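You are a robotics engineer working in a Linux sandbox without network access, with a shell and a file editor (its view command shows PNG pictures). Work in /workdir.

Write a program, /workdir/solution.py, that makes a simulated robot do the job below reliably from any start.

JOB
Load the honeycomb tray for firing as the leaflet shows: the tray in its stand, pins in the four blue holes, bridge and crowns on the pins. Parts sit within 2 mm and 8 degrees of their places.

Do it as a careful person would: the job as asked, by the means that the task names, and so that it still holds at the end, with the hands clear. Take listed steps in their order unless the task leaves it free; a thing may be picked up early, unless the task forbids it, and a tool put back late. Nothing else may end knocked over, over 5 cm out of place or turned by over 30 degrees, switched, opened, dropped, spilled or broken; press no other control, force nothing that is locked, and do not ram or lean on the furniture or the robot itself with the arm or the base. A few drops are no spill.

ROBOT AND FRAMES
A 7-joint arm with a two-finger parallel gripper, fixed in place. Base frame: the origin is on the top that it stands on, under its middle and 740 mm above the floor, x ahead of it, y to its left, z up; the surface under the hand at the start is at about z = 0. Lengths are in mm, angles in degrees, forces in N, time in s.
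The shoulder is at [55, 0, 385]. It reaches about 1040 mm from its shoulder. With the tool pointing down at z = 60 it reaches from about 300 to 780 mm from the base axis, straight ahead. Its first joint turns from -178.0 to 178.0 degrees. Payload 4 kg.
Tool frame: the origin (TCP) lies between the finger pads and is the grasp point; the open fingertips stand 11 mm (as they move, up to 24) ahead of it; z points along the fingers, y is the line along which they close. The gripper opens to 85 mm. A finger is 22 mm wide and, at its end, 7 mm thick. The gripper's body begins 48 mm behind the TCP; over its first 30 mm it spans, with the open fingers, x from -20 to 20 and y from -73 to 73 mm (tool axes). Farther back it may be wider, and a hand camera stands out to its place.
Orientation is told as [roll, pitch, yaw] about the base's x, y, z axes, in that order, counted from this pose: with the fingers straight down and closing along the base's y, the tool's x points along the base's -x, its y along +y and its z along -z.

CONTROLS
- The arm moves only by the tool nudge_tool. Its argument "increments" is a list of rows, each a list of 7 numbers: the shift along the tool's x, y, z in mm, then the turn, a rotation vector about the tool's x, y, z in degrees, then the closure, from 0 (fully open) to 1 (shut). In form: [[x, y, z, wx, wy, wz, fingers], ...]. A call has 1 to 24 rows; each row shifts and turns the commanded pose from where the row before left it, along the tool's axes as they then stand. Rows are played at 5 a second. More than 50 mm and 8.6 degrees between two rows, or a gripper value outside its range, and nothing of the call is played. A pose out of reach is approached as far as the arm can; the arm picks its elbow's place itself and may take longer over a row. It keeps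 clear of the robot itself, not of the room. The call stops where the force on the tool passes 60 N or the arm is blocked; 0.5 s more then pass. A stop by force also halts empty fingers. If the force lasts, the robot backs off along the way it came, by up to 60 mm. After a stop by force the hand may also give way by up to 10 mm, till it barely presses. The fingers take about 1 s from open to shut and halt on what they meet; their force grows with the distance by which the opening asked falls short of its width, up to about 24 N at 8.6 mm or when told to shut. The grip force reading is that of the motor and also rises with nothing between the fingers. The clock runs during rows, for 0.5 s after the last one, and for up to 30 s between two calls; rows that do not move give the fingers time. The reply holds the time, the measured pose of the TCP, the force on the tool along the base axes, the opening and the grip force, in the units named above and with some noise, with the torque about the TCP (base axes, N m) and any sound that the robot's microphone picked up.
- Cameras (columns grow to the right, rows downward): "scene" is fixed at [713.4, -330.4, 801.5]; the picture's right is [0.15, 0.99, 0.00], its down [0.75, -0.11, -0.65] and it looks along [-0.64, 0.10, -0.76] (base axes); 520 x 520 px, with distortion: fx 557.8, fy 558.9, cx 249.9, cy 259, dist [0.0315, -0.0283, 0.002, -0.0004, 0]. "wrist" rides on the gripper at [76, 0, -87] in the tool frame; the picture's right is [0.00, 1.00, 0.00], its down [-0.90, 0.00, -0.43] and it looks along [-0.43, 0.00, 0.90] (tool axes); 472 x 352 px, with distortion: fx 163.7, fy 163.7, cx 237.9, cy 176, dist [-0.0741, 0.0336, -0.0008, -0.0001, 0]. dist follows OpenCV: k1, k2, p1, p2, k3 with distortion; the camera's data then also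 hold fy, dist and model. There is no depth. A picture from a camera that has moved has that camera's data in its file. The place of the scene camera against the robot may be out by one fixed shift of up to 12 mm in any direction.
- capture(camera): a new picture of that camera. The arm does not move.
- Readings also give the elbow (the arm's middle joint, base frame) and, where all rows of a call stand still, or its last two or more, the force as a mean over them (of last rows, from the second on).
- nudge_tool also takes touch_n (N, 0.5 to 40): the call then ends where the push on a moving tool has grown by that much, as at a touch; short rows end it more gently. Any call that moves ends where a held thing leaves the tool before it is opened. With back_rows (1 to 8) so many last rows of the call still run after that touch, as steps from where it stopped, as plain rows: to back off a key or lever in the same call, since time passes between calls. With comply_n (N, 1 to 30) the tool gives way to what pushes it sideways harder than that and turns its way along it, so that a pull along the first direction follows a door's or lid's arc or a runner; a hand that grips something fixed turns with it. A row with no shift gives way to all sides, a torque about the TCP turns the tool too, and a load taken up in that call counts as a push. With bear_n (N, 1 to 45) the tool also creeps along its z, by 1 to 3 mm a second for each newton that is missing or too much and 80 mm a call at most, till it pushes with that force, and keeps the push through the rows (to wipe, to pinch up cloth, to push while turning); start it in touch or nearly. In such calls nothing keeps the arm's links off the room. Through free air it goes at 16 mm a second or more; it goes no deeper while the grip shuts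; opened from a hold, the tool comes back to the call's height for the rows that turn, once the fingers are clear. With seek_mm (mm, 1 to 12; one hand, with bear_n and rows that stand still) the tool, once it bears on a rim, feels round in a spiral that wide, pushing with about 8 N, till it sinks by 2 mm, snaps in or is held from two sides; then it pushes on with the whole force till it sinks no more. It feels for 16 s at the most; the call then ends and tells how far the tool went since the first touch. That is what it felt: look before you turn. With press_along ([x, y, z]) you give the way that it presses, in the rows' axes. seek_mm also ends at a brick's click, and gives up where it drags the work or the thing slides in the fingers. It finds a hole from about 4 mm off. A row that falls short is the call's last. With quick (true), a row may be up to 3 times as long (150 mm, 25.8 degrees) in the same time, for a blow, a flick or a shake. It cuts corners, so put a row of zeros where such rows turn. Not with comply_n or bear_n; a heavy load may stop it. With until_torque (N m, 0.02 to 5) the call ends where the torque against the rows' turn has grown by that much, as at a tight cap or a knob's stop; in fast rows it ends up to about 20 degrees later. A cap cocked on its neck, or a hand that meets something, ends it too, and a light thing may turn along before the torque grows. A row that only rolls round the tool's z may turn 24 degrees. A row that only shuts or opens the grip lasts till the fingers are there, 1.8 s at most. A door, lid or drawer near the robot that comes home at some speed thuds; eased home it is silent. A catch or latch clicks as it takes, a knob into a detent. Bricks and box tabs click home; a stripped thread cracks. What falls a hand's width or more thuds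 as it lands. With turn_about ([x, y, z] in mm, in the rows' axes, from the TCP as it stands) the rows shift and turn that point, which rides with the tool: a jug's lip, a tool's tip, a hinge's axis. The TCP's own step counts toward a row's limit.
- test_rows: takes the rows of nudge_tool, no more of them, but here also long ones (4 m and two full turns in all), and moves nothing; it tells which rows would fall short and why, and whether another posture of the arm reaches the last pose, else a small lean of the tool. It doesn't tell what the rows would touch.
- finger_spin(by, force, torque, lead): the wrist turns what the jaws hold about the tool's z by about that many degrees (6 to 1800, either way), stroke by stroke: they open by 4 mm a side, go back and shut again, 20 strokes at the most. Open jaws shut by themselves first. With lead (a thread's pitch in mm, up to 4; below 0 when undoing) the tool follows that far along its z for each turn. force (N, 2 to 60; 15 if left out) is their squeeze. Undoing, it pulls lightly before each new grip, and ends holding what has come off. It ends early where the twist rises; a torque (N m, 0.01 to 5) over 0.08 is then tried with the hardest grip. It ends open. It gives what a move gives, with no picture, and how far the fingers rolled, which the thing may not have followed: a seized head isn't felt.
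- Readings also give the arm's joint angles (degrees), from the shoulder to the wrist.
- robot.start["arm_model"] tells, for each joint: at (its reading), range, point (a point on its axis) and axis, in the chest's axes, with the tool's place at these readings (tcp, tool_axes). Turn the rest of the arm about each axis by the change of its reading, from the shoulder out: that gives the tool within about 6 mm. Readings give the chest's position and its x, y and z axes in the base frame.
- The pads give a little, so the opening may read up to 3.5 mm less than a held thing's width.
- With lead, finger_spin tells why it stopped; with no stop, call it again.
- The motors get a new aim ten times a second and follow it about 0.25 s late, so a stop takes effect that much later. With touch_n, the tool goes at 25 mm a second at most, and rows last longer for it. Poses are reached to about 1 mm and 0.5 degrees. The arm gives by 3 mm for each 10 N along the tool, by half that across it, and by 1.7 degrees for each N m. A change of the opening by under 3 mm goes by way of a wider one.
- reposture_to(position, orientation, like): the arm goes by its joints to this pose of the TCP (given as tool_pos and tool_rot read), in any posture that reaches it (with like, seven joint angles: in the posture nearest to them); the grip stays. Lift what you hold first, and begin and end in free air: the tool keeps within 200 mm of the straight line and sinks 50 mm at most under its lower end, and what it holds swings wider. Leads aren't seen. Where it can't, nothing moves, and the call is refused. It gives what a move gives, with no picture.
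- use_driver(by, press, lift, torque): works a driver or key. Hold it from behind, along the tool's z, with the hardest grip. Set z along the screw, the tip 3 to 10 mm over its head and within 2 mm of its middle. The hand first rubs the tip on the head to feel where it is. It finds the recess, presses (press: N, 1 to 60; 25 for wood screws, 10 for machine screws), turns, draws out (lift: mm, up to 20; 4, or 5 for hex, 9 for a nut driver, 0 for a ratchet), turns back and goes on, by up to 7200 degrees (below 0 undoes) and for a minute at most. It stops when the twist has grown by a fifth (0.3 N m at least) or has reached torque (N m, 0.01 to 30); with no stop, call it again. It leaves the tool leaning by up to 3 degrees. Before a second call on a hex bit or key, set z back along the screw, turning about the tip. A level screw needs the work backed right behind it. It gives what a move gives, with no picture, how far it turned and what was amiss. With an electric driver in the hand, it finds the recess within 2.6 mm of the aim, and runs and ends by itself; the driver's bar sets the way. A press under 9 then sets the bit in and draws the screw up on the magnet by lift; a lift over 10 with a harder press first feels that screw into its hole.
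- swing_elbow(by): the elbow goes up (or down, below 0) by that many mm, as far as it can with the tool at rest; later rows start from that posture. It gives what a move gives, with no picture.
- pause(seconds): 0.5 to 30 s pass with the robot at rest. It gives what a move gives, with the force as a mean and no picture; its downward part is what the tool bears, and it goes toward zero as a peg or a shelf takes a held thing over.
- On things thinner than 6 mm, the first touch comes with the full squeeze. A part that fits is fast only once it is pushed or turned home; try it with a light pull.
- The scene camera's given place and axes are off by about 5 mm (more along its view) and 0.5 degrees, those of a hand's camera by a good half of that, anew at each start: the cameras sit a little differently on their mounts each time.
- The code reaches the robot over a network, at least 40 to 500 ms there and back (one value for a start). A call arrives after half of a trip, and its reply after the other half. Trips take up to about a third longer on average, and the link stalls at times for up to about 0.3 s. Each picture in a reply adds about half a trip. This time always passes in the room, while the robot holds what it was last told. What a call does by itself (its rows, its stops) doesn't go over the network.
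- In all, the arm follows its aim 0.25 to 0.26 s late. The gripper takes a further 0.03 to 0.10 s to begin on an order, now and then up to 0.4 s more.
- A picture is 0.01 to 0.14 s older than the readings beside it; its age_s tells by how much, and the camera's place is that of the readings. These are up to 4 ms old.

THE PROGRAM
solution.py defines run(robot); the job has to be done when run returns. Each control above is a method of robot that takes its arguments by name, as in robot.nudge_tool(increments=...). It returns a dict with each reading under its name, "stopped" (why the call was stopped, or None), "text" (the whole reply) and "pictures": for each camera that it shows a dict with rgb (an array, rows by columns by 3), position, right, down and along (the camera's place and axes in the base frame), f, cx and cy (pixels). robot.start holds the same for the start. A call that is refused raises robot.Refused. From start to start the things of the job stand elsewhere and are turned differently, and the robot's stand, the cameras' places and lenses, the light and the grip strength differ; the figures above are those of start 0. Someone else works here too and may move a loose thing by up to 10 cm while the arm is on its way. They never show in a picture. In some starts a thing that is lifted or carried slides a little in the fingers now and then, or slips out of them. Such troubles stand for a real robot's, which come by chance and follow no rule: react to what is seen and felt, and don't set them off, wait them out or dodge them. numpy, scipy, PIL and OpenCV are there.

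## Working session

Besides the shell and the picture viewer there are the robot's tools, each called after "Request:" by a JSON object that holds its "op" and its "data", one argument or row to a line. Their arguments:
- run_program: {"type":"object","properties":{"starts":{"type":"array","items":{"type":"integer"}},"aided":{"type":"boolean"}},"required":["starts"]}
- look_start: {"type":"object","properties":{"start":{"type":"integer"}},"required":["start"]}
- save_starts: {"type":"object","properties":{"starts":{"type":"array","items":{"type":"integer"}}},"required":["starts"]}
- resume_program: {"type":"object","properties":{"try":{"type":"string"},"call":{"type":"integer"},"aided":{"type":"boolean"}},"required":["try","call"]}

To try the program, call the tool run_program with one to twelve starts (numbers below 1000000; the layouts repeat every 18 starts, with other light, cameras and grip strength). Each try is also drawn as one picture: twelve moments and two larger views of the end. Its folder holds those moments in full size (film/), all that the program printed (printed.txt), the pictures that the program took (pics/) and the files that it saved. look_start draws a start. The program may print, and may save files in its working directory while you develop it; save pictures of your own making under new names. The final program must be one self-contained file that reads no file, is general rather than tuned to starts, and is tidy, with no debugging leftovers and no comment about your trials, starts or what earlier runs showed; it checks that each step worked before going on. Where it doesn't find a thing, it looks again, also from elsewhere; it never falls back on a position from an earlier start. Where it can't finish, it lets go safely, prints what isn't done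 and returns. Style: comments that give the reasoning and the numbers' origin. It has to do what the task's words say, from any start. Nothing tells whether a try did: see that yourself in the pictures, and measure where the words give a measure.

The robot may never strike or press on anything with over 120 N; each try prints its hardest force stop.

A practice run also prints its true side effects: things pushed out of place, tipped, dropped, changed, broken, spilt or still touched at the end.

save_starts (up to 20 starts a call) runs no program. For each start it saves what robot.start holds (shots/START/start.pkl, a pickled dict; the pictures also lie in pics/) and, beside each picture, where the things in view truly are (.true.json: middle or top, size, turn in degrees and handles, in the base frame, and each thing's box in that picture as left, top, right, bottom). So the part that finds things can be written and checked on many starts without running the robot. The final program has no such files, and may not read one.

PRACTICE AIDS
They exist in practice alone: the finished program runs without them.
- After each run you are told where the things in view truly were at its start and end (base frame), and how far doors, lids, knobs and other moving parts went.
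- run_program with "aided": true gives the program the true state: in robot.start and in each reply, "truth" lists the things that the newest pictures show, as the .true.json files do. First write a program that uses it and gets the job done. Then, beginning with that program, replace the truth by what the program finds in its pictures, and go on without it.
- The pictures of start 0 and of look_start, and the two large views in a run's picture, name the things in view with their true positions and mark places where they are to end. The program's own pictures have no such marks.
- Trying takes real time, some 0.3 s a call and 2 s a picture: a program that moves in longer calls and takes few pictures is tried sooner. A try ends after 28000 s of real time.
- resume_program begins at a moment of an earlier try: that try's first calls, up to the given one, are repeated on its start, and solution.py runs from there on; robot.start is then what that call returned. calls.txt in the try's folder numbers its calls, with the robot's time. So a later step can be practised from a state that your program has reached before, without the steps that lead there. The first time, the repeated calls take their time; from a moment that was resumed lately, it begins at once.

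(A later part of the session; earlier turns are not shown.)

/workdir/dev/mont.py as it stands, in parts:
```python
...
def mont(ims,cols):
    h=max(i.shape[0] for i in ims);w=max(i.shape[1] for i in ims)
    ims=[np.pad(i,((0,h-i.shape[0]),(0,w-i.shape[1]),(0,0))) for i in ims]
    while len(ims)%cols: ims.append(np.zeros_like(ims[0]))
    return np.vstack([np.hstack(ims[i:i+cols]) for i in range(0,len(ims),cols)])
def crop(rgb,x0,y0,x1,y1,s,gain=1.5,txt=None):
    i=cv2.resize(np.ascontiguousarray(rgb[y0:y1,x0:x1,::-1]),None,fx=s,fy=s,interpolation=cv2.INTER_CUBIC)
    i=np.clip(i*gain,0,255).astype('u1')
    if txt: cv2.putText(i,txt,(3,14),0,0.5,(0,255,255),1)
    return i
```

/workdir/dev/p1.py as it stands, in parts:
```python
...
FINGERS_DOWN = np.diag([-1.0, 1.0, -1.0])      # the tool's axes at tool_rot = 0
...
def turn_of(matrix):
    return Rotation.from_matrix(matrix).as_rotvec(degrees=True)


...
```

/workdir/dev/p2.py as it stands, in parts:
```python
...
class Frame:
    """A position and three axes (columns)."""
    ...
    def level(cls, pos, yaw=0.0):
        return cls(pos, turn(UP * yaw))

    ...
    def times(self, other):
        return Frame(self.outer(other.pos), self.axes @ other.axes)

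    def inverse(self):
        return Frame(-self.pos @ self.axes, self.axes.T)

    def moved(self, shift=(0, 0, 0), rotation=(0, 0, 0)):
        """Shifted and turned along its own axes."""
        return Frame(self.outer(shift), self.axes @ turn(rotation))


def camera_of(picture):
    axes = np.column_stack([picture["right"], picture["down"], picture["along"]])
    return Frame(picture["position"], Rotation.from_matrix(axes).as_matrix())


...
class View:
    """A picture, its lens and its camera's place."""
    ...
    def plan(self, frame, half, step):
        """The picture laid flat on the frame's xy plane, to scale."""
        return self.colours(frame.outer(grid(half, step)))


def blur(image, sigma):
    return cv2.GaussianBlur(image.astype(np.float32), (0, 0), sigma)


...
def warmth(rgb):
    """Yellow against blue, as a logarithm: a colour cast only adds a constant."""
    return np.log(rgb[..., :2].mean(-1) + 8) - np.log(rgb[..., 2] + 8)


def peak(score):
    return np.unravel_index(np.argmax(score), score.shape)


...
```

```bash
cd /workdir && cat dev/p2.py && cat dev/t_coarse.py && cat dev/collect.py && cat dev/mont.py
```

```text
# ---------------------------------------------------------------- the things, in mm
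# Sizes are the parts' own, measured in close pictures of them and of the leaflet.

BOARD_HALF = (200.0, 75.0)
BOARD_TOP = 6.0
STAND_RADIUS = 46.0
POCKET_HALF, POCKET_CUT = 28.7, 7.2     # the stand's pocket; two corners on its +y side are cut
POCKET_MID = 24.7                       # height of the middle of the pocket's wall
POCKET_FLOOR = 22.0
TRAY_HALF, TRAY_CUT, TRAY_THICK = 28.0, 7.0, 13.0
PITCH = 6.0
HOLES = np.array([[x, y, 0.0] for y in np.arange(-21, 22, PITCH) for x in np.arange(-21, 22, PITCH)])
# The leaflet puts the bridge on the close pair by the cut corners, a crown on each of the others.
BLUE_HOLES = np.array([[9.0, 15, 0], [-9, 15, 0], [15, -15, 0], [-15, -15, 0]])
PIN_TOP = 32.0          # of a pin in its holder
TOOTH_MID = 19.0        # middle of a crown or the bridge on its posts


# ---------------------------------------------------------------- pictures

class Frame:
    """A position and three axes (columns)."""

    def __init__(self, pos, axes):
        self.pos, self.axes = np.array(pos, float), axes

    @classmethod
    def level(cls, pos, yaw=0.0):
        return cls(pos, turn(UP * yaw))

    @property
    def yaw(self):
        return bearing(self.axes[:, 0])

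    def outer(self, points):
        return self.pos + np.asarray(points) @ self.axes.T

    def inner(self, points):
        return (np.asarray(points) - self.pos) @ self.axes

    def times(self, other):
        return Frame(self.outer(other.pos), self.axes @ other.axes)

    def inverse(self):
        return Frame(-self.pos @ self.axes, self.axes.T)

    def moved(self, shift=(0, 0, 0), rotation=(0, 0, 0)):
        """Shifted and turned along its own axes."""
        return Frame(self.outer(shift), self.axes @ turn(rotation))


def camera_of(picture):
    axes = np.column_stack([picture["right"], picture["down"], picture["along"]])
    return Frame(picture["position"], Rotation.from_matrix(axes).as_matrix())


def grid(half, step):
    """Points of a plane, row by row, round its origin; half is a number or (x, y)."""
    xs, ys = (np.arange(-h + step / 2, h, step) for h in np.broadcast_to(half, 2))
    x, y = np.meshgrid(xs, ys)
    return np.dstack([x, y, np.zeros_like(x)])


class View:
    """A picture, its lens and its camera's place."""

    def __init__(self, picture, camera=None, tool=None):
        self.rgb = picture["rgb"].astype(np.float32)
        self.camera, self.tool = camera or camera_of(picture), tool
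        self.focal = np.array([picture["f"], picture.get("fy", picture["f"])])
        self.centre = np.array([picture["cx"], picture["cy"]])
        self.dist = picture.get("dist", np.zeros(5))

    def pixels(self, points, camera=None):
        local = (camera or self.camera).inner(points)
        depth = np.maximum(local[..., 2], 1.0)
        x, y = local[..., 0] / depth, local[..., 1] / depth
        k1, k2, p1, p2, k3 = self.dist
        r = np.minimum(x * x + y * y, 5.0)          # the lens polynomial holds only in the picture
        gain = 1 + r * (k1 + r * (k2 + r * k3))
        bent = [x * gain + 2 * p1 * x * y + p2 * (r + 2 * x * x),
                y * gain + p1 * (r + 2 * y * y) + 2 * p2 * x * y]
        return np.stack(bent, -1) * self.focal + self.centre

    def colours(self, points):
        at = self.pixels(points).astype(np.float32)
        return np.maximum(cv2.remap(self.rgb, at[..., 0], at[..., 1], cv2.INTER_CUBIC), 0)

    def plan(self, frame, half, step):
        """The picture laid flat on the frame's xy plane, to scale."""
        return self.colours(frame.outer(grid(half, step)))


def blur(image, sigma):
    return cv2.GaussianBlur(image.astype(np.float32), (0, 0), sigma)


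def light(rgb):
    """Brightness as a logarithm, so that differences do not depend on the exposure."""
    return np.log(rgb.mean(-1) + 8)


def warmth(rgb):
    """Yellow against blue, as a logarithm: a colour cast only adds a constant."""
    return np.log(rgb[..., :2].mean(-1) + 8) - np.log(rgb[..., 2] + 8)


def peak(score):
    return np.unravel_index(np.argmax(score), score.shape)


def find_board(view, around, half, yaws, step):
    """The board is a rectangle bluer than the table along all four of its edges.
    Gives its frame and the share of its outline that shows this."""
    best = (-np.inf, None)
    along, across = (round(h / step) for h in BOARD_HALF)
    gap = max(1, round(3 / step))
    for yaw in yaws:
        frame = Frame.level([*around[:2], BOARD_TOP], yaw)
        warm = blur(warmth(view.plan(frame, half, step)), 0.7 * gap)
        # 0.1 is about half the step in warmth from board to table; tanh keeps stronger edges,
        # of other things, from counting for more
        rise_x = np.tanh((np.roll(warm, -gap, 1) - np.roll(warm, gap, 1)) / 0.1)
        rise_y = np.tanh((np.roll(warm, -gap, 0) - np.roll(warm, gap, 0)) / 0.1)
        ends, sides = cv2.blur(rise_x, (1, 2 * across + 1)), cv2.blur(rise_y, (2 * along + 1, 1))
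        score = (np.roll(ends, -along, 1) - np.roll(ends, along, 1)
                 + np.roll(sides, -across, 0) - np.roll(sides, across, 0)) / 4
        score[:across] = score[-across:] = score[:, :along] = score[:, -along:] = -1
        at = peak(score)
        if score[at] > best[0]:
            best = (score[at], frame.moved(grid(half, step)[at]))
    return best[1], best[0]


def find_leaflet(view, board):
    """The leaflet's foot is the nearest long straight edge beyond which the table turns paper
    white. Gives a frame on that edge whose y points away from the board, or None."""
    found, half, step = [], (160.0, 330.0), 2.0
    for yaw in board.yaw + np.r_[np.arange(-30, 31, 1.5), np.arange(150, 211, 1.5)]:
        frame = Frame.level([*board.pos[:2], 0], yaw)
        rgb = view.plan(frame, half, step)
        blue = np.log(rgb[..., 2] + 8)
        rise = np.clip((blue[3:] - blue[:-3]) / 0.15, -1, 1) * (rgb[:-3].mean(-1) > 35)
        score, ys = rise.mean(1), grid(half, step)[1:-2, 0, 1]
        score[ys < BOARD_HALF[1] + 15] = 0
        found += [(score[i], ys[i], frame) for i in np.flatnonzero(score > 0.45)]
    if not found:
        return None
    top = max(score for score, _, _ in found)
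    nearest = min(y for score, y, _ in found if score > 0.75 * top)
    _, y, frame = max((f for f in found if f[1] < nearest + 8), key=lambda f: f[0])
    return frame.moved([0, y, 0])


def tray_pattern(step, sigma):
    """How the tray's top looks, as (brightness, warmth), blurred by sigma mm."""
    fine = 0.25
    x, y, _ = np.moveaxis(grid(TRAY_HALF - 1, fine), -1, 0)
    hole = (abs(x % PITCH - 3) < 1.85) & (abs(y % PITCH - 3) < 1.85) & (abs(x) < 24) & (abs(y) < 24)
    blue = np.any([(abs(x - bx) < 3) & (abs(y - by) < 3) for bx, by, _ in BLUE_HOLES], 0)
    size = round(2 * (TRAY_HALF - 1) / step)
    return [cv2.resize(blur(layer, sigma / fine), (size, size), interpolation=cv2.INTER_AREA)
            for layer in (1.0 - (hole | blue), 1.0 - blue)]


def match_tray(view, frames, half, step, sigma):
    """Where the tray's pattern fits best in the planes of the frames, and how well (to 1)."""
    bright, warm = tray_pattern(step, sigma)
    best = (-np.inf, None)
    for frame in frames:
        rgb = view.plan(frame, half, step)
        soften = max(sigma / step * 0.7, 0.3)
        score = sum(cv2.matchTemplate(blur(layer, soften), pattern, cv2.TM_CCOEFF_NORMED)
                    for layer, pattern in ((rgb[..., 0], bright), (warmth(rgb), warm))) / 2
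        row, col = peak(score)
        if score[row, col] > best[0]:
            corner = -half + TRAY_HALF - 1
            best = (score[row, col], frame.moved([corner + col * step, corner + row * step, 0]))
    return best[1], best[0]


def spot_tray(view, around, half):
    """The tray in a picture from afar, where only its rim and blue holes show."""
    frames = [Frame.level([*around[:2], TRAY_THICK + 3], yaw) for yaw in range(0, 360, 10)]
    return match_tray(view, frames, half, 2.0, 2.0)


def see_holes(view, tray):
    """The holes that show, and their pixels. Each hole's offset is the phase of the darkness
    in its cell; darkness is clipped so that lit and unlit hole walls count alike."""
    step, cell = 0.25, 24
    red = view.plan(tray, 27.0, step)[..., 0]
    top = blur(cv2.dilate(red, np.ones((cell + 1, cell + 1))), 10)
    dark = np.clip(1 - red / (top + 1), 0.1, 0.5)[12:-12, 12:-12]
    cells = dark.reshape(8, cell, 8, cell).transpose(0, 2, 1, 3).reshape(64, cell, cell)
    wave = np.exp(2j * np.pi * np.arange(-3 + step / 2, 3, step) / PITCH) / cell
    phases = np.column_stack([cells.mean(1) @ wave, cells.mean(2) @ wave])
    shows = abs(phases).min(1) > 0.02
    offsets = np.column_stack([np.angle(phases) * PITCH / (2 * np.pi), np.zeros(64)])
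    return HOLES[shows], view.pixels(tray.outer((HOLES + offsets)[shows]))


class Sighting:
    """The tray's full pose from one close picture, with the holes that gave it."""

    def __init__(self, view, tray):
        self.view, self.good = view, False
        for _ in range(5):
            self.holes, self.pixels = see_holes(view, tray)
            if len(self.holes) < 30:
                return
            fit = least_squares(
                lambda x: (view.pixels(tray.moved(x[:3], x[3:]).outer(self.holes)) - self.pixels).ravel(),
                np.zeros(6), loss="soft_l1", f_scale=0.3)
            tray = tray.moved(fit.x[:3], fit.x[3:])
        self.tray = tray
        # On the right holes of the grid, and the right way round, all four marked ones are blue.
        warm = np.array([warmth(view.plan(tray.moved(hole), 3.0, 0.5)).mean() for hole in BLUE_HOLES])
        plain = np.median(warmth(view.plan(tray, 24.0, 1.0)))
        self.blue = plain - warm
        self.good = np.median(abs(fit.fun)) < 0.45 and np.sum(self.blue > 0.15) >= 3


def sight_tray(view, guess, slack):
    """The tray within slack mm and 12 degrees of the guess, or a quarter turn from it; or None."""
    half = TRAY_HALF + slack
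    frames = [guess.moved(rotation=UP * (quarter + yaw))
              for quarter in (0, 90, 180, 270) for yaw in range(-12, 13, 4)]
    rough, _ = match_tray(view, frames, half, 1.0, 1.2)
    toward = unit(view.camera.pos - rough.pos)
    frames = [Frame(rough.pos + toward * nearer, rough.axes).moved(rotation=UP * yaw)
              for nearer in (-8, -4, 0, 4, 8) for yaw in (-3, 0, 3)]
    sighting = Sighting(view, match_tray(view, frames, TRAY_HALF + 4, 0.5, 0.6)[0])
    return sighting if sighting.good else None


def pocket_outline():
    """Points along the pocket's walls, clear of the corners, and the outward normal at each."""
    h, c = POCKET_HALF, POCKET_HALF - POCKET_CUT
    corners = np.array([[-h, -h, 0], [h, -h, 0], [h, c, 0], [c, h, 0], [-c, h, 0], [-h, c, 0]])
    points, normals = [], []
    for start, end in zip(corners, np.roll(corners, -1, 0)):
        way, length = unit(end - start), np.linalg.norm(end - start)
        for distance in np.linspace(2.5, length - 2.5, max(6, int(length / 2.5))):
            points.append(start + way * distance)
            normals.append(np.cross(way, UP))
    return np.array(points), np.array(normals)


def fit_pocket(view, guess):
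    """Seen from above its middle, the pocket's walls are thin dark lines. Gives the pocket's
    level frame, +y toward the cut corners, or None."""
    points, normals = pocket_outline()
    step, half, best = 0.5, 44.0, (-np.inf, None)
    pattern = np.zeros((128, 128), np.float32)
    for column, row, _ in np.round((points + 32) / step - 0.5).astype(int):
        pattern[row, column] = 1
    pattern = blur(pattern, 1.5)
    for yaw in (quarter + small for quarter in (0, 90, 180, 270) for small in (-3, 0, 3)):
        frame = guess.moved(rotation=UP * yaw)
        image = light(view.plan(frame, half, step))
        lines = cv2.morphologyEx(image, cv2.MORPH_BLACKHAT, np.ones((9, 9)))
        score = cv2.matchTemplate(np.minimum(lines, 0.25), pattern, cv2.TM_CCOEFF_NORMED)
        row, col = peak(score)
        if score[row, col] > best[0]:
            best = (score[row, col], frame.moved([col * step + 32 - half, row * step + 32 - half, 0]))
    pocket, across = best[1], np.arange(-3.0, 3.01, 0.1)
    for _ in range(3):
        profiles = blur(light(view.colours(pocket.outer(
            points[:, None] + normals[:, None] * across[:, None]))), (0.01))
        profiles = cv2.blur(profiles, (5, 1))
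        depth = np.minimum(profiles[:, :-24], profiles[:, 24:]) - profiles[:, 12:-12]
        offset, strength = across[12:-12][depth.argmax(1)], depth.max(1)
        use = strength > 0.06
        if use.sum() < 0.45 * len(points):
            return None
        # unknowns: shift, turn (radians) and the walls' common offset, which takes up depth errors
        design = np.column_stack([normals[:, :2], np.cross(points, normals)[:, 2], np.ones(len(points))])
        x = least_squares(lambda x: (design @ x - offset)[use], np.zeros(4), loss="cauchy", f_scale=0.2).x
        pocket = pocket.moved([x[0], x[1], 0], UP * np.degrees(x[2]))
    pocket.info = (best[0], use.mean(), x[3], np.median(abs(design @ x - offset)[use]))  #DBG
    return pocket if np.median(abs(design @ x - offset)[use]) < 0.3 else None
import pickle,json,time
exec(open('dev/p1.py').read()+open('dev/p2.py').read())
np.set_printoptions(precision=1,suppress=True)
for i in range(18):
    d=pickle.load(open(f'shots/{i}/start.pkl','rb'));v=View(d['pictures']['scene'])
    t0=time.time()
    c=v.camera;aim=c.pos-c.axes[:,2]*c.pos[2]/c.axes[2,2]
    b,s=find_board(v,aim,600.,range(0,180,3),5.)
    T=[t for t in json.load(open(f'shots/{i}/pics/000_scene.true.json'))['things'] if 'honey' in t['name']][0]
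    t,s2=spot_tray(v,b.pos,330.)
    print(i,b.pos[:2],round(b.yaw),'%.2f'%s,'tray',t.pos[:2]-T['centre'][:2],round(wrap(t.yaw-T['yaw'])),'%.2f'%s2,'%.1fs'%(time.time()-t0))
for st in (2,4,5,7,9,10,11,13):
    S=pickle.load(open(f'runs/010_start{st}/shots.pkl','rb'));V=lambda k:View(S[k][1]['pictures']['wrist'])
    T=[t for t in json.load(open(f'shots/{st}/pics/000_scene.true.json'))['things'] if 'honey' in t['name']][0]
    t0=time.time();v=V(0)
    b,s=find_board(v,[150,-315],(230.,105.),np.arange(128,142,.5),1.5)
    l=find_leaflet(v,b);t,s2=spot_tray(v,b.pos,330.)
    g=sight_tray(V(2),t,12)
    print(st,b.pos[:2],b.yaw.__round__(1),'%.2f'%s,'leaf',l and (b.inner(l.pos)[:2],round(l.yaw)),'tray',t.pos[:2]-T['centre'][:2],round(wrap(t.yaw-T['yaw'])),'%.2f'%s2,g and (g.tray.pos-T['centre'],round(wrap(g.tray.yaw-T['yaw']),1),round(np.linalg.norm(tilt_to(g.tray.axes[:,2]))-T['tilt'],1),len(g.holes),np.round(g.blue*10)),'%.1fs'%(time.time()-t0))
    for k in (5,6):
        p=fit_pocket(V(k),Frame.level([*b.pos[:2],POCKET_MID],b.yaw+180));print('    ',p and (p.pos,round(p.yaw,2),'%.2f %.2f %.2f %.2f'%p.info),end='')
    print()

import pickle
def run(robot):
    h=Hand(robot); S=[]
    T=[t for t in robot.start['truth'] if t['name']=='honeycomb tray'][0]['centre']
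    CAM=np.array([76,0,-87.])
    def B(x,y,z): return np.array([145+(-x-y)*.7071,-322+(x-y)*.7071,z])
    def shot(n,cam='wrist'):
        S.append((n,robot.capture(camera=cam),h.state))
    def look(name,cam,yaw,lean=0):
        R=tool_axes(yaw,lean);p=np.array(cam)-R@CAM
        h.move((p,R)); shot(name)
        print(name,round(h.room(p,R)),np.round(h.pos-p,1),h.state['joint angles'])
    h.move((h.pos+[0,0,max(0,320-h.pos[2])],h.axes))
    look('survey',B(-100,0,370),135);shot('scene','scene')
    look('tray',np.array([T[0],T[1],190])+heading(-45)*70,135,5)
    look('pins',B(-102,35,145),135)
    look('pins',B(-166,35,145),135)
    look('stand',B(-20,0,150),135,8)
    look('stand',B(0,0,150),225)
    look('crowns',B(110,15,145),225)
    look('crowns',B(110,-35,145),225)
    h.move((B(0,0,150),tool_axes(135)))
    pickle.dump(S,open('shots.pkl','wb'))
import cv2,numpy as np,pickle,sys
def mont(ims,cols):
    h=max(i.shape[0] for i in ims);w=max(i.shape[1] for i in ims)
    ims=[np.pad(i,((0,h-i.shape[0]),(0,w-i.shape[1]),(0,0))) for i in ims]
    while len(ims)%cols: ims.append(np.zeros_like(ims[0]))
    return np.vstack([np.hstack(ims[i:i+cols]) for i in range(0,len(ims),cols)])
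def crop(rgb,x0,y0,x1,y1,s,gain=1.5,txt=None):
    i=cv2.resize(np.ascontiguousarray(rgb[y0:y1,x0:x1,::-1]),None,fx=s,fy=s,interpolation=cv2.INTER_CUBIC)
    i=np.clip(i*gain,0,255).astype('u1')
    if txt: cv2.putText(i,txt,(3,14),0,0.5,(0,255,255),1)
    return i
```

View /workdir/start0/pics/000_scene.png

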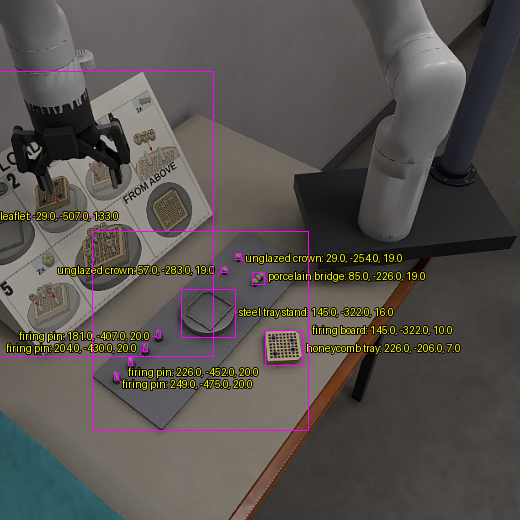

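```bash
cd /workdir && cat shots/2/pics/000_scene.true.json | head -c 3000; echo; python3 -c "
exec(open('dev/mont.py').read())
S=pickle.load(open('runs/010_start9/shots.pkl','rb'))
ims=[crop(list(s[1]['pictures'].values())[0]['rgb'],0,0,472,352,1,1.3,s[0]) for s in S]
cv2.imwrite('pics/m.png',mont(ims,3))"
```

```text
{"time_s": 0.0, "things": [{"name": "honeycomb tray", "centre": [212.0, -525.0, 10.0], "size": [56.0, 56.0, 13.0], "yaw": 37.0, "tilt": 7, "foot_top_z": [0.0, 20.0], "box": [39, 391, 107, 446]}, {"name": "firing pin", "centre": [226.0, -452.0, 20.0], "size": [5.0, 5.0, 25.0], "yaw": -45.0, "tilt": 0, "foot_top_z": [7.0, 32.0], "box": [137, 391, 143, 404]}, {"name": "firing pin", "centre": [204.0, -430.0, 20.0], "size": [5.0, 5.0, 25.0], "yaw": -45.0, "tilt": 0, "foot_top_z": [7.0, 32.0], "box": [149, 372, 154, 384]}, {"name": "firing pin", "centre": [181.0, -407.0, 20.0], "size": [5.0, 5.0, 25.0], "yaw": -45.0, "tilt": 0, "foot_top_z": [7.0, 32.0], "box": [161, 354, 166, 367]}, {"name": "firing pin", "centre": [249.0, -475.0, 20.0], "size": [5.0, 5.0, 25.0], "yaw": -45.0, "tilt": 0, "foot_top_z": [7.0, 32.0], "box": [124, 412, 129, 425]}, {"name": "unglazed crown", "centre": [57.0, -283.0, 19.0], "size": [8.0, 10.0, 9.0], "yaw": 135.0, "tilt": 0, "foot_top_z": [14.0, 23.0], "box": [212, 275, 220, 282]}, {"name": "unglazed crown", "centre": [29.0, -254.0, 19.0], "size": [8.0, 10.0, 9.0], "yaw": 135.0, "tilt": 0, "foot_top_z": [14.0, 23.0], "box": [223, 259, 230, 267]}, {"name": "porcelain bridge", "centre": [85.0, -226.0, 19.0], "size": [26.0, 10.0, 9.0], "yaw": 135.0, "tilt": 0, "foot_top_z": [14.0, 23.0], "box": [255, 272, 266, 288]}, {"name": "steel tray stand", "centre": [145.0, -322.0, 16.0], "size": [92.0, 92.0, 20.0], "yaw": 135.0, "tilt": 0, "foot_top_z":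 [6.0, 27.0], "box": [180, 300, 251, 356]}, {"name": "firing board", "centre": [145.0, -322.0, 10.0], "size": [400.0, 150.0, 19.0], "yaw": 135.0, "tilt": 0, "foot_top_z": [0.0, 19.0], "box": [91, 239, 310, 472]}]}
```

View /workdir/pics/m.png

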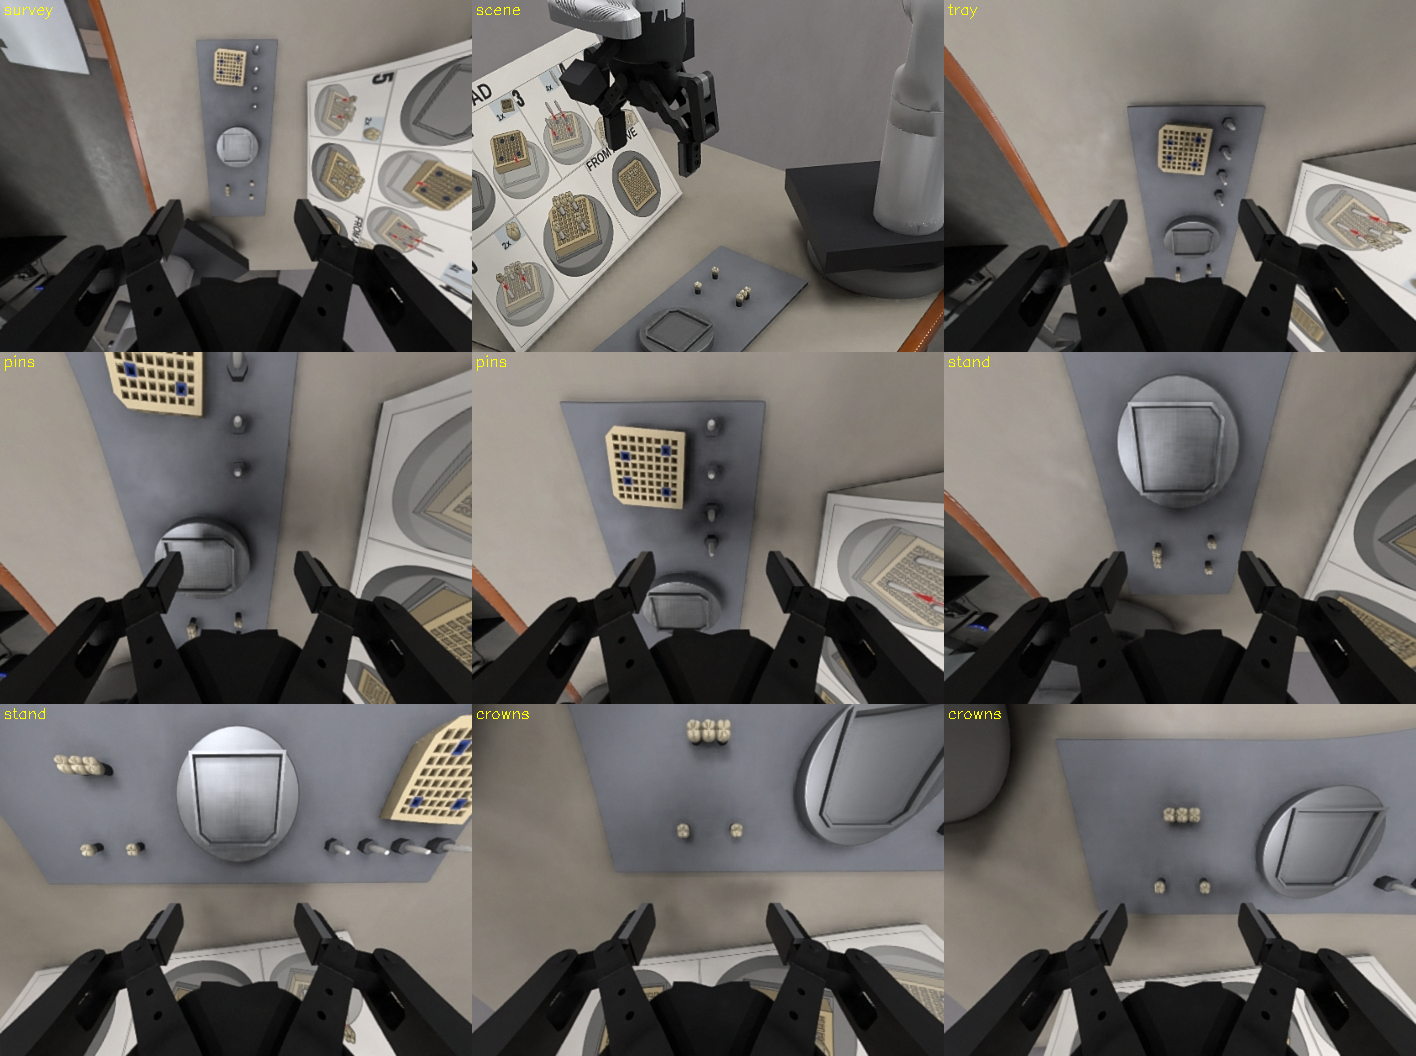

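```bash
cd /workdir && python3 - <<'E'
s=open('dev/p2.py').read()
old=s[s.index("        score = sum(cv2.matchTemplate(blur(layer, soften)"):s.index("        row, col = peak(score)\n        if score[row, col] > best[0]:\n            corner")]
new='''        score = 0
        for layer, pattern, least in ((np.log(rgb[..., 0] + 8), bright, 0.04), (warmth(rgb), warm, 0.02)):
            score = score + correlate(blur(layer, soften), pattern, least) / 2
'''
s=s.replace(old,new)
s=s.replace('''def find_board(''','''def correlate(image, pattern, least):
    """Normalised correlation that fades where the image varies by less than 'least'."""
    pattern = (pattern - pattern.mean()) / pattern.std() / pattern.size
    flat = np.full_like(pattern, 1 / pattern.size)
    match, mean, square = (cv2.matchTemplate(a, b, cv2.TM_CCORR)
                           for a, b in ((image, pattern), (image, flat), (image * image, flat)))
    return match / np.sqrt(np.maximum(square - mean * mean, 0) + least ** 2)


def find_board(''',1)
open('dev/p2.py','w').write(s)
E
time python3 dev/t_coarse.py
```

```text
0 [ 157.4 -319.9] 135 0.79 tray [11.6  0.9] -5 0.72 3.4s
1 [ 145.3 -329.9] 135 0.79 tray [ 2.  -9.5] 3 0.80 3.7s
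2 [ 132.3 -331.2] 135 0.78 tray [-15.4 -12. ] 3 0.83 3.4s
3 [ 142.9 -318.8] 135 0.73 tray [-0.  -0.3] -2 0.83 2.9s
4 [-457.7 -988.6] 48 0.52 tray [-858.7 -577.9] -59 0.32 3.2s
5 [ 144.3 -332.8] 135 0.78 tray [  4.8 -12.4] 4 0.67 2.9s
6 [ 152.2 -335.1] 135 0.79 tray [  6.3 -14.4] 3 0.79 3.6s
7 [ 129.1 -317.8] 135 0.74 tray [-11.6   2.1] 0 0.84 2.9s
8 [ 149.7 -322.8] 135 0.68 tray [3.4 0.8] 2 0.82 3.6s
9 [ 136.6 -328.7] 135 0.80 tray [-11.5  -6.7] 1 0.87 3.4s
10 [ 161.8 -326.6] 135 0.77 tray [17.7 -5. ] 2 0.86 3.6s
11 [ 136.1 -324.2] 135 0.76 tray [-11.   -2.7] 7 0.71 3.3s
12 [ 157.9 -326.1] 135 0.65 tray [ 8.4 -8.8] 0 0.75 3.6s
13 [ 128.3 -330.3] 135 0.68 tray [-14.7 -10.3] -4 0.76 3.3s
14 [ 143.9 -320.7] 135 0.75 tray [-2.4 -1.3] 4 0.73 3.8s
15 [ 126.3 -330.4] 135 0.68 tray [-27.4 -14.5] 4 0.60 3.1s
16 [ 135.2 -308.7] 135 0.65 tray [-10.9   9.6] 4 0.79 2.9s
17 [ 133.3 -306.8] 135 0.69 tray [-2.9 10.4] 1 0.76 3.0s
2 [ 140.8 -321.7] 135.0 0.56 leaf (array([  0., 175.]), 135) tray [-5.1  1.6] 3 0.76 (array([-5.1,  0.4,  2.1]), 0.0, np.float64(-0.2), 60, array([4., 4., 4., 6.], dtype=float32)) 4.6s
     (array([ 140.7, -323.5,   24.7]), 135.15, '0.46 0.69 0.69 0.11')     (array([ 144.1, -325.5,   24.7]), 134.95, '0.40 0.86 -1.27 0.08')
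4 [ 147.2 -323.8] 135.0 0.63 leaf (array([-28.9, 136. ]), 147) tray [ 1.1 -4.2] 1 0.66 (array([ 0.2, -1.5,  4. ]), -0.5, np.float64(0.6), 60, array([6., 5., 7., 5.], dtype=float32)) 4.4s
     (array([ 145.5, -324. ,   24.7]), 134.92, '0.70 1.00 -0.45 0.14')     (array([ 146.9, -322.1,   24.7]), 134.94, '0.75 0.97 -0.38 0.07')
5 [ 147.1 -323.8] 134.5 0.59 leaf (array([ -9.7, 184.7]), 138) tray [ 3.8 -2.1] 4 0.60 (array([ 0.9, -1. ,  3.2]), -0.2, np.float64(0.8), 61, array([4., 4., 5., 5.], dtype=float32)) 4.8s
     (array([ 145.6, -323.2,   24.7]), 134.76, '0.53 0.99 -0.89 0.11')     (array([ 145.9, -321. ,   24.7]), 134.72, '0.59 1.00 -0.78 0.10')
7 [ 146.1 -320.7] 135.0 0.60 leaf (array([ 28.2, 152.4]), 124) tray [ 1.  -1.8] 0 0.72 (array([0.3, 1.2, 2.6]), -0.1, np.float64(0.5), 60, array([4., 5., 4., 5.], dtype=float32)) 4.6s
     (array([ 145. , -320.6,   24.7]), 134.86, '0.54 0.96 -0.81 0.11')     (array([ 144.9, -321.7,   24.7]), 134.81, '0.51 1.00 -1.02 0.12')
9 [ 146.1 -322.8] 135.0 0.65 leaf (array([-25.2, 159. ]), 144) tray [2.4 0.2] 1 0.83 (array([ 1.2, -0.3,  3.7]), 0.4, np.float64(0.4), 60, array([5., 5., 6., 6.], dtype=float32)) 4.4s
     (array([ 146.3, -322.3,   24.7]), 135.28, '0.62 0.95 -0.56 0.07')     (array([ 146.3, -320.3,   24.7]), 135.24, '0.75 1.00 -0.45 0.06')
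10 [ 144.  -320.7] 135.5 0.63 leaf (array([  5.1, 192.9]), 134) tray [-2.3 -0.8] 2 0.83 (array([-0.6,  2.6,  3.1]), 0.4, np.float64(0.2), 60, array([5., 5., 7., 5.], dtype=float32)) 4.2s
     (array([ 144.5, -319.5,   24.7]), 135.27, '0.64 0.98 -0.62 0.11')     (array([ 142.1, -322.5,   24.7]), 135.26, '0.57 0.89 -0.72 0.11')
11 [ 146.1 -322.8] 135.0 0.62 leaf (array([ 22.3, 169.5]), 128) tray [-0.3 -3.1] -3 0.77 (array([-0.1, -1.7,  5.2]), -0.5, np.float64(0.2), 59, array([4., 4., 4., 5.], dtype=float32)) 4.5s
     (array([ 145.6, -323. ,   24.7]), 134.98, '0.75 0.99 -0.39 0.11')     (array([ 146.8, -321.3,   24.7]), 135.01, '0.77 1.00 -0.38 0.12')
13 [ 145.1 -321.7] 135.0 0.64 leaf (array([ 17.9, 170.1]), 129) tray [0.1 0.3] -4 0.75 (array([-0.2,  0.8,  5.4]), -0.4, np.float64(0.3), 60, array([5., 5., 5., 5.], dtype=float32)) 4.6s
     (array([ 144.7, -322. ,   24.7]), 135.04, '0.74 0.99 -0.37 0.08')     (array([ 144.7, -322.5,   24.7]), 134.94, '0.73 0.92 -0.29 0.10')
real	1m40.542s
user	1m30.720s
sys	0m13.873s
```

```bash
cd /workdir && cat > dev/lib.py <<'E'
import pickle,json,time,sys,glob
exec(open('/workdir/dev/p1.py').read()+open('/workdir/dev/p2.py').read())
exec(open('/workdir/dev/mont.py').read())
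np.set_printoptions(precision=2,suppress=True,linewidth=170)
BF=Frame.level([145,-322,0],135)
def u8(a,g=1.3,txt=None):
    i=np.ascontiguousarray(np.clip(a[...,::-1]*g,0,255).astype('u1'))
    if txt: cv2.putText(i,txt,(3,14),0,0.45,(0,255,255),1)
    return i
E
python3 - <<'E'
exec(open('/workdir/dev/lib.py').read())
ims=[]
for st in (2,4,5,7,9,10,11,13):
    S=pickle.load(open(f'runs/010_start{st}/shots.pkl','rb'));V=lambda k:View(S[k][1]['pictures']['wrist'])
    for k,p in ((3,(-86,35,32)),(3,(-118,35,32)),(4,(-150,35,32)),(4,(-182,35,32)),(7,(90,35,20)),(7,(130,35,20)),(8,(110,-25,20)),(6,(-86,35,25))):
        ims.append(u8(V(k).plan(BF.moved(p),18,0.24),txt=str(st)))
cv2.imwrite('pics/m.png',mont(ims,8))
E
```

```text
(no output)
```

View /workdir/pics/m.png

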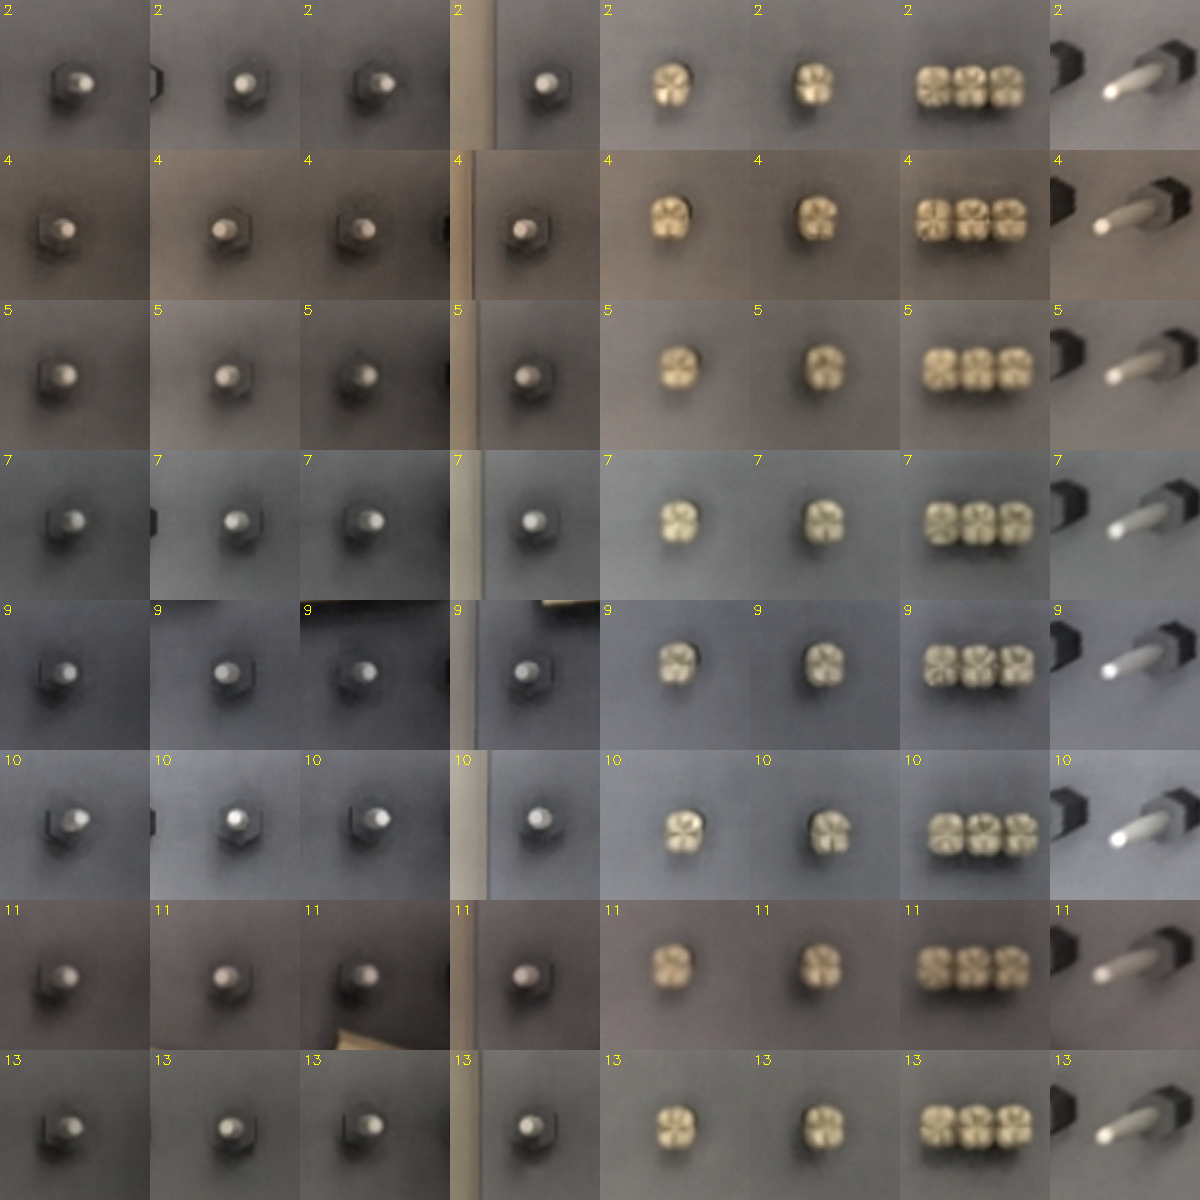

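```bash
cd /workdir && python3 - <<'E'
exec(open('/workdir/dev/lib.py').read())
np.set_printoptions(precision=3)
S=pickle.load(open(f'runs/009_start14/shots.pkl','rb'))
print(S[2][2].keys()); print({k:v for k,v in S[3][2].items() if k not in('truth','pictures')})
print({k:v for k,v in S[3][1]['pictures']['wrist'].items() if k!='rgb'})
for n,p,st in S:
    if 'wrist' not in p['pictures']: continue
    T=Frame(st['tool_pos'],Rotation.from_euler('xyz',st['tool_rot'],degrees=True).as_matrix()@FINGERS_DOWN)
    M=T.inverse().times(camera_of(p['pictures']['wrist']))
    print(n,st['tool_rot'],M.pos,turn_of(M.axes))
E
```

```text
dict_keys(['stopped', 'text', 'time', 'tool_pos', 'tool_rot', 'contact_force', 'mean force', 'moment', 'gripper_width', 'finger_force', 'joint angles', 'elbow', "joints allow a turn about the tool's z of", 'chest position', 'chest axes', 'truth', 'pictures'])
{'stopped': None, 'text': "time: 14.5\ntool_pos: [266.6, -366.6, 63.9]\ntool_rot: [0.0, 0.1, -135.2]\ncontact_force: [0.4, 0.0, 0.0]\nmean force: [0.05, 0.12, 0.07]\nmoment: [0.03, -0.03, -0.01]\ngripper_width: 85.2\nfinger_force: 0.0\njoint angles: [-74.9, 50.3, -20.6, 111.3, 38.9, 25.4, 70.2]\nelbow: [138.4, -312.6, 655.1]\njoints allow a turn about the tool's z of: [340.0, -130.0]\nchest position: [-0.1, -0.1, 384.7]\nchest axes: [[1.0, 0.0, 0.0], [0.0, 1.0, 0.0], [0.0, 0.0, 1.0]]", 'time': 14.5, 'tool_pos': [266.6, -366.6, 63.9], 'tool_rot': [0.0, 0.1, -135.2], 'contact_force': [0.4, 0.0, 0.0], 'mean force': [0.05, 0.12, 0.07], 'moment': [0.03, -0.03, -0.01], 'gripper_width': 85.2, 'finger_force': 0.0, 'joint angles': [-74.9, 50.3, -20.6, 111.3, 38.9, 25.4, 70.2], 'elbow': [138.4, -312.6, 655.1], "joints allow a turn about the tool's z of": [340.0, -130.0], 'chest position': [-0.1, -0.1, 384.7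], 'chest axes': [[1.0, 0.0, 0.0], [0.0, 1.0, 0.0], [0.0, 0.0, 1.0]]}
{'position': array([ 320.7, -312.1,  151.7]), 'right': array([ 0.704, -0.71 ,  0.001]), 'down': array([-0.642, -0.636,  0.428]), 'along': array([-0.304, -0.302, -0.904]), 'f': 163.7, 'cx': 237.9, 'cy': 176.0, 'fy': 163.7, 'dist': array([-0.074,  0.034, -0.001, -0.   ,  0.   ]), 'model': 'radial', 'age_s': 0.103}
survey [0.1, -0.3, 135.2] [ 75.984  -0.358 -87.4  ] [-19.94  -20.049  88.639]
tray [0.0, 0.2, 134.9] [ 76.108  -0.557 -87.735] [-19.968 -20.004  88.507]
tray [0.0, 0.1, -135.2] [ 76.943  -0.551 -87.666] [-19.989 -19.941  88.423]
tray [-0.1, 0.1, 135.2] [ 75.957  -0.454 -87.767] [-19.937 -20.063  88.475]
tray [0.3, -24.8, 135.1] [ 75.444  -0.561 -87.41 ] [-19.89  -20.007  88.469]
tray [19.8, -0.1, 134.6] [ 75.875  -0.152 -87.986] [-19.98  -20.005  88.407]
tray [-19.7, -0.2, 135.4] [ 75.809  -0.87  -87.705] [-19.952 -19.997  88.504]
tray [-0.1, 0.1, 134.7] [ 75.954  -0.55  -87.467] [-19.946 -20.04   88.39 ]
tray [0.1, -0.1, 45.0] [ 75.72    0.082 -87.532] [-20.048 -20.05   88.394]
tray [0.0, 0.0, -45.0] [ 76.721   0.354 -87.9  ] [-20.007 -20.023  88.444]
tray [0.2, 19.9, -45.0] [ 77.191   0.235 -87.554] [-20.04  -19.968  88.418]
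tray [0.1, 0.4, 45.1] [ 75.919   0.355 -87.472] [-19.996 -20.074  88.459]
pins [-0.1, 0.0, 135.1] [ 75.944  -0.303 -87.7  ] [-19.883 -20.057  88.5  ]
pins [-0.2, 0.0, 135.0] [ 75.802  -0.447 -87.599] [-20.005 -19.989  88.405]
pins [-0.1, 0.0, 135.0] [ 75.731  -0.648 -87.899] [-19.889 -20.058  88.393]
pinside [-0.2, -34.9, -135.2] [ 75.844  -0.698 -87.535] [-19.961 -20.021  88.438]
pinside [0.1, -35.4, -134.9] [ 75.829  -0.215 -88.117] [-19.894 -19.93   88.464]
stand [-0.2, 0.1, -135.1] [ 76.803  -0.439 -87.565] [-19.965 -19.976  88.421]
stand [0.0, -7.8, 135.2] [ 75.537  -0.192 -87.865] [-19.863 -20.012  88.4  ]
stand [-0.1, -9.9, 134.7] [ 75.671  -0.41  -87.513] [-19.917 -20.035  88.392]
crowns [0.0, -15.2, 135.2] [ 75.594  -0.372 -87.48 ] [-19.931 -20.061  88.434]
crowns [1.6, -1.7, 55.9] [ 75.997   0.218 -87.521] [-19.998 -20.067  88.401]
crowns [1.6, -1.7, 54.9] [ 76.012   0.512 -87.613] [-19.979 -20.118  88.382]
crowns [1.2, -1.0, 28.2] [ 75.694   0.465 -87.844] [-20.031 -20.074  88.474]
crowns [1.4, -1.2, 26.9] [ 75.957   0.901 -87.814] [-19.98  -20.042  88.499]
crowns [1.4, -1.2, 25.7] [ 75.893   0.473 -87.523] [-20.046 -20.075  88.418]
```

```bash
cd /workdir && ls runs/006_start0 runs/006_start0/pics | head -40 && python3 - <<'E'
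exec(open('/workdir/dev/lib.py').read())
S=pickle.load(open(f'runs/006_start0/shots.pkl','rb'))
print(len(S),[ (s[0], type(s[1])) for s in S])
ims=[]
for s in S:
    pic=s[1]['pictures'].get('wrist') if 'pictures' in s[1] else None
    if pic is not None: ims.append(crop(pic['rgb'],178,150,298,270,3,1.6,str(s[0])))
cv2.imwrite('pics/m.png',mont(ims[-8:],4))
E
```

```text
runs/006_start0:
calls.txt
film
film.png
pics
printed.txt
shots.pkl
solution.py

runs/006_start0/pics:
000_scene.json
000_scene.png
000_wrist.json
000_wrist.png
179_wrist.json
179_wrist.png
181_wrist.json
181_wrist.png
183_wrist.json
183_wrist.png
185_wrist.json
185_wrist.png
187_wrist.json
187_wrist.png
190_wrist.json
190_wrist.png
192_wrist.json
192_wrist.png
194_wrist.json
194_wrist.png
196_wrist.json
196_wrist.png
9 [('g0.2', <class 'dict'>), ('g0.4', <class 'dict'>), ('g0.6', <class 'dict'>), ('g0.7', <class 'dict'>), ('g0.8', <class 'dict'>), ('g0.85', <class 'dict'>), ('g0.9', <class 'dict'>), ('g0.95', <class 'dict'>), ('g1', <class 'dict'>)]
```

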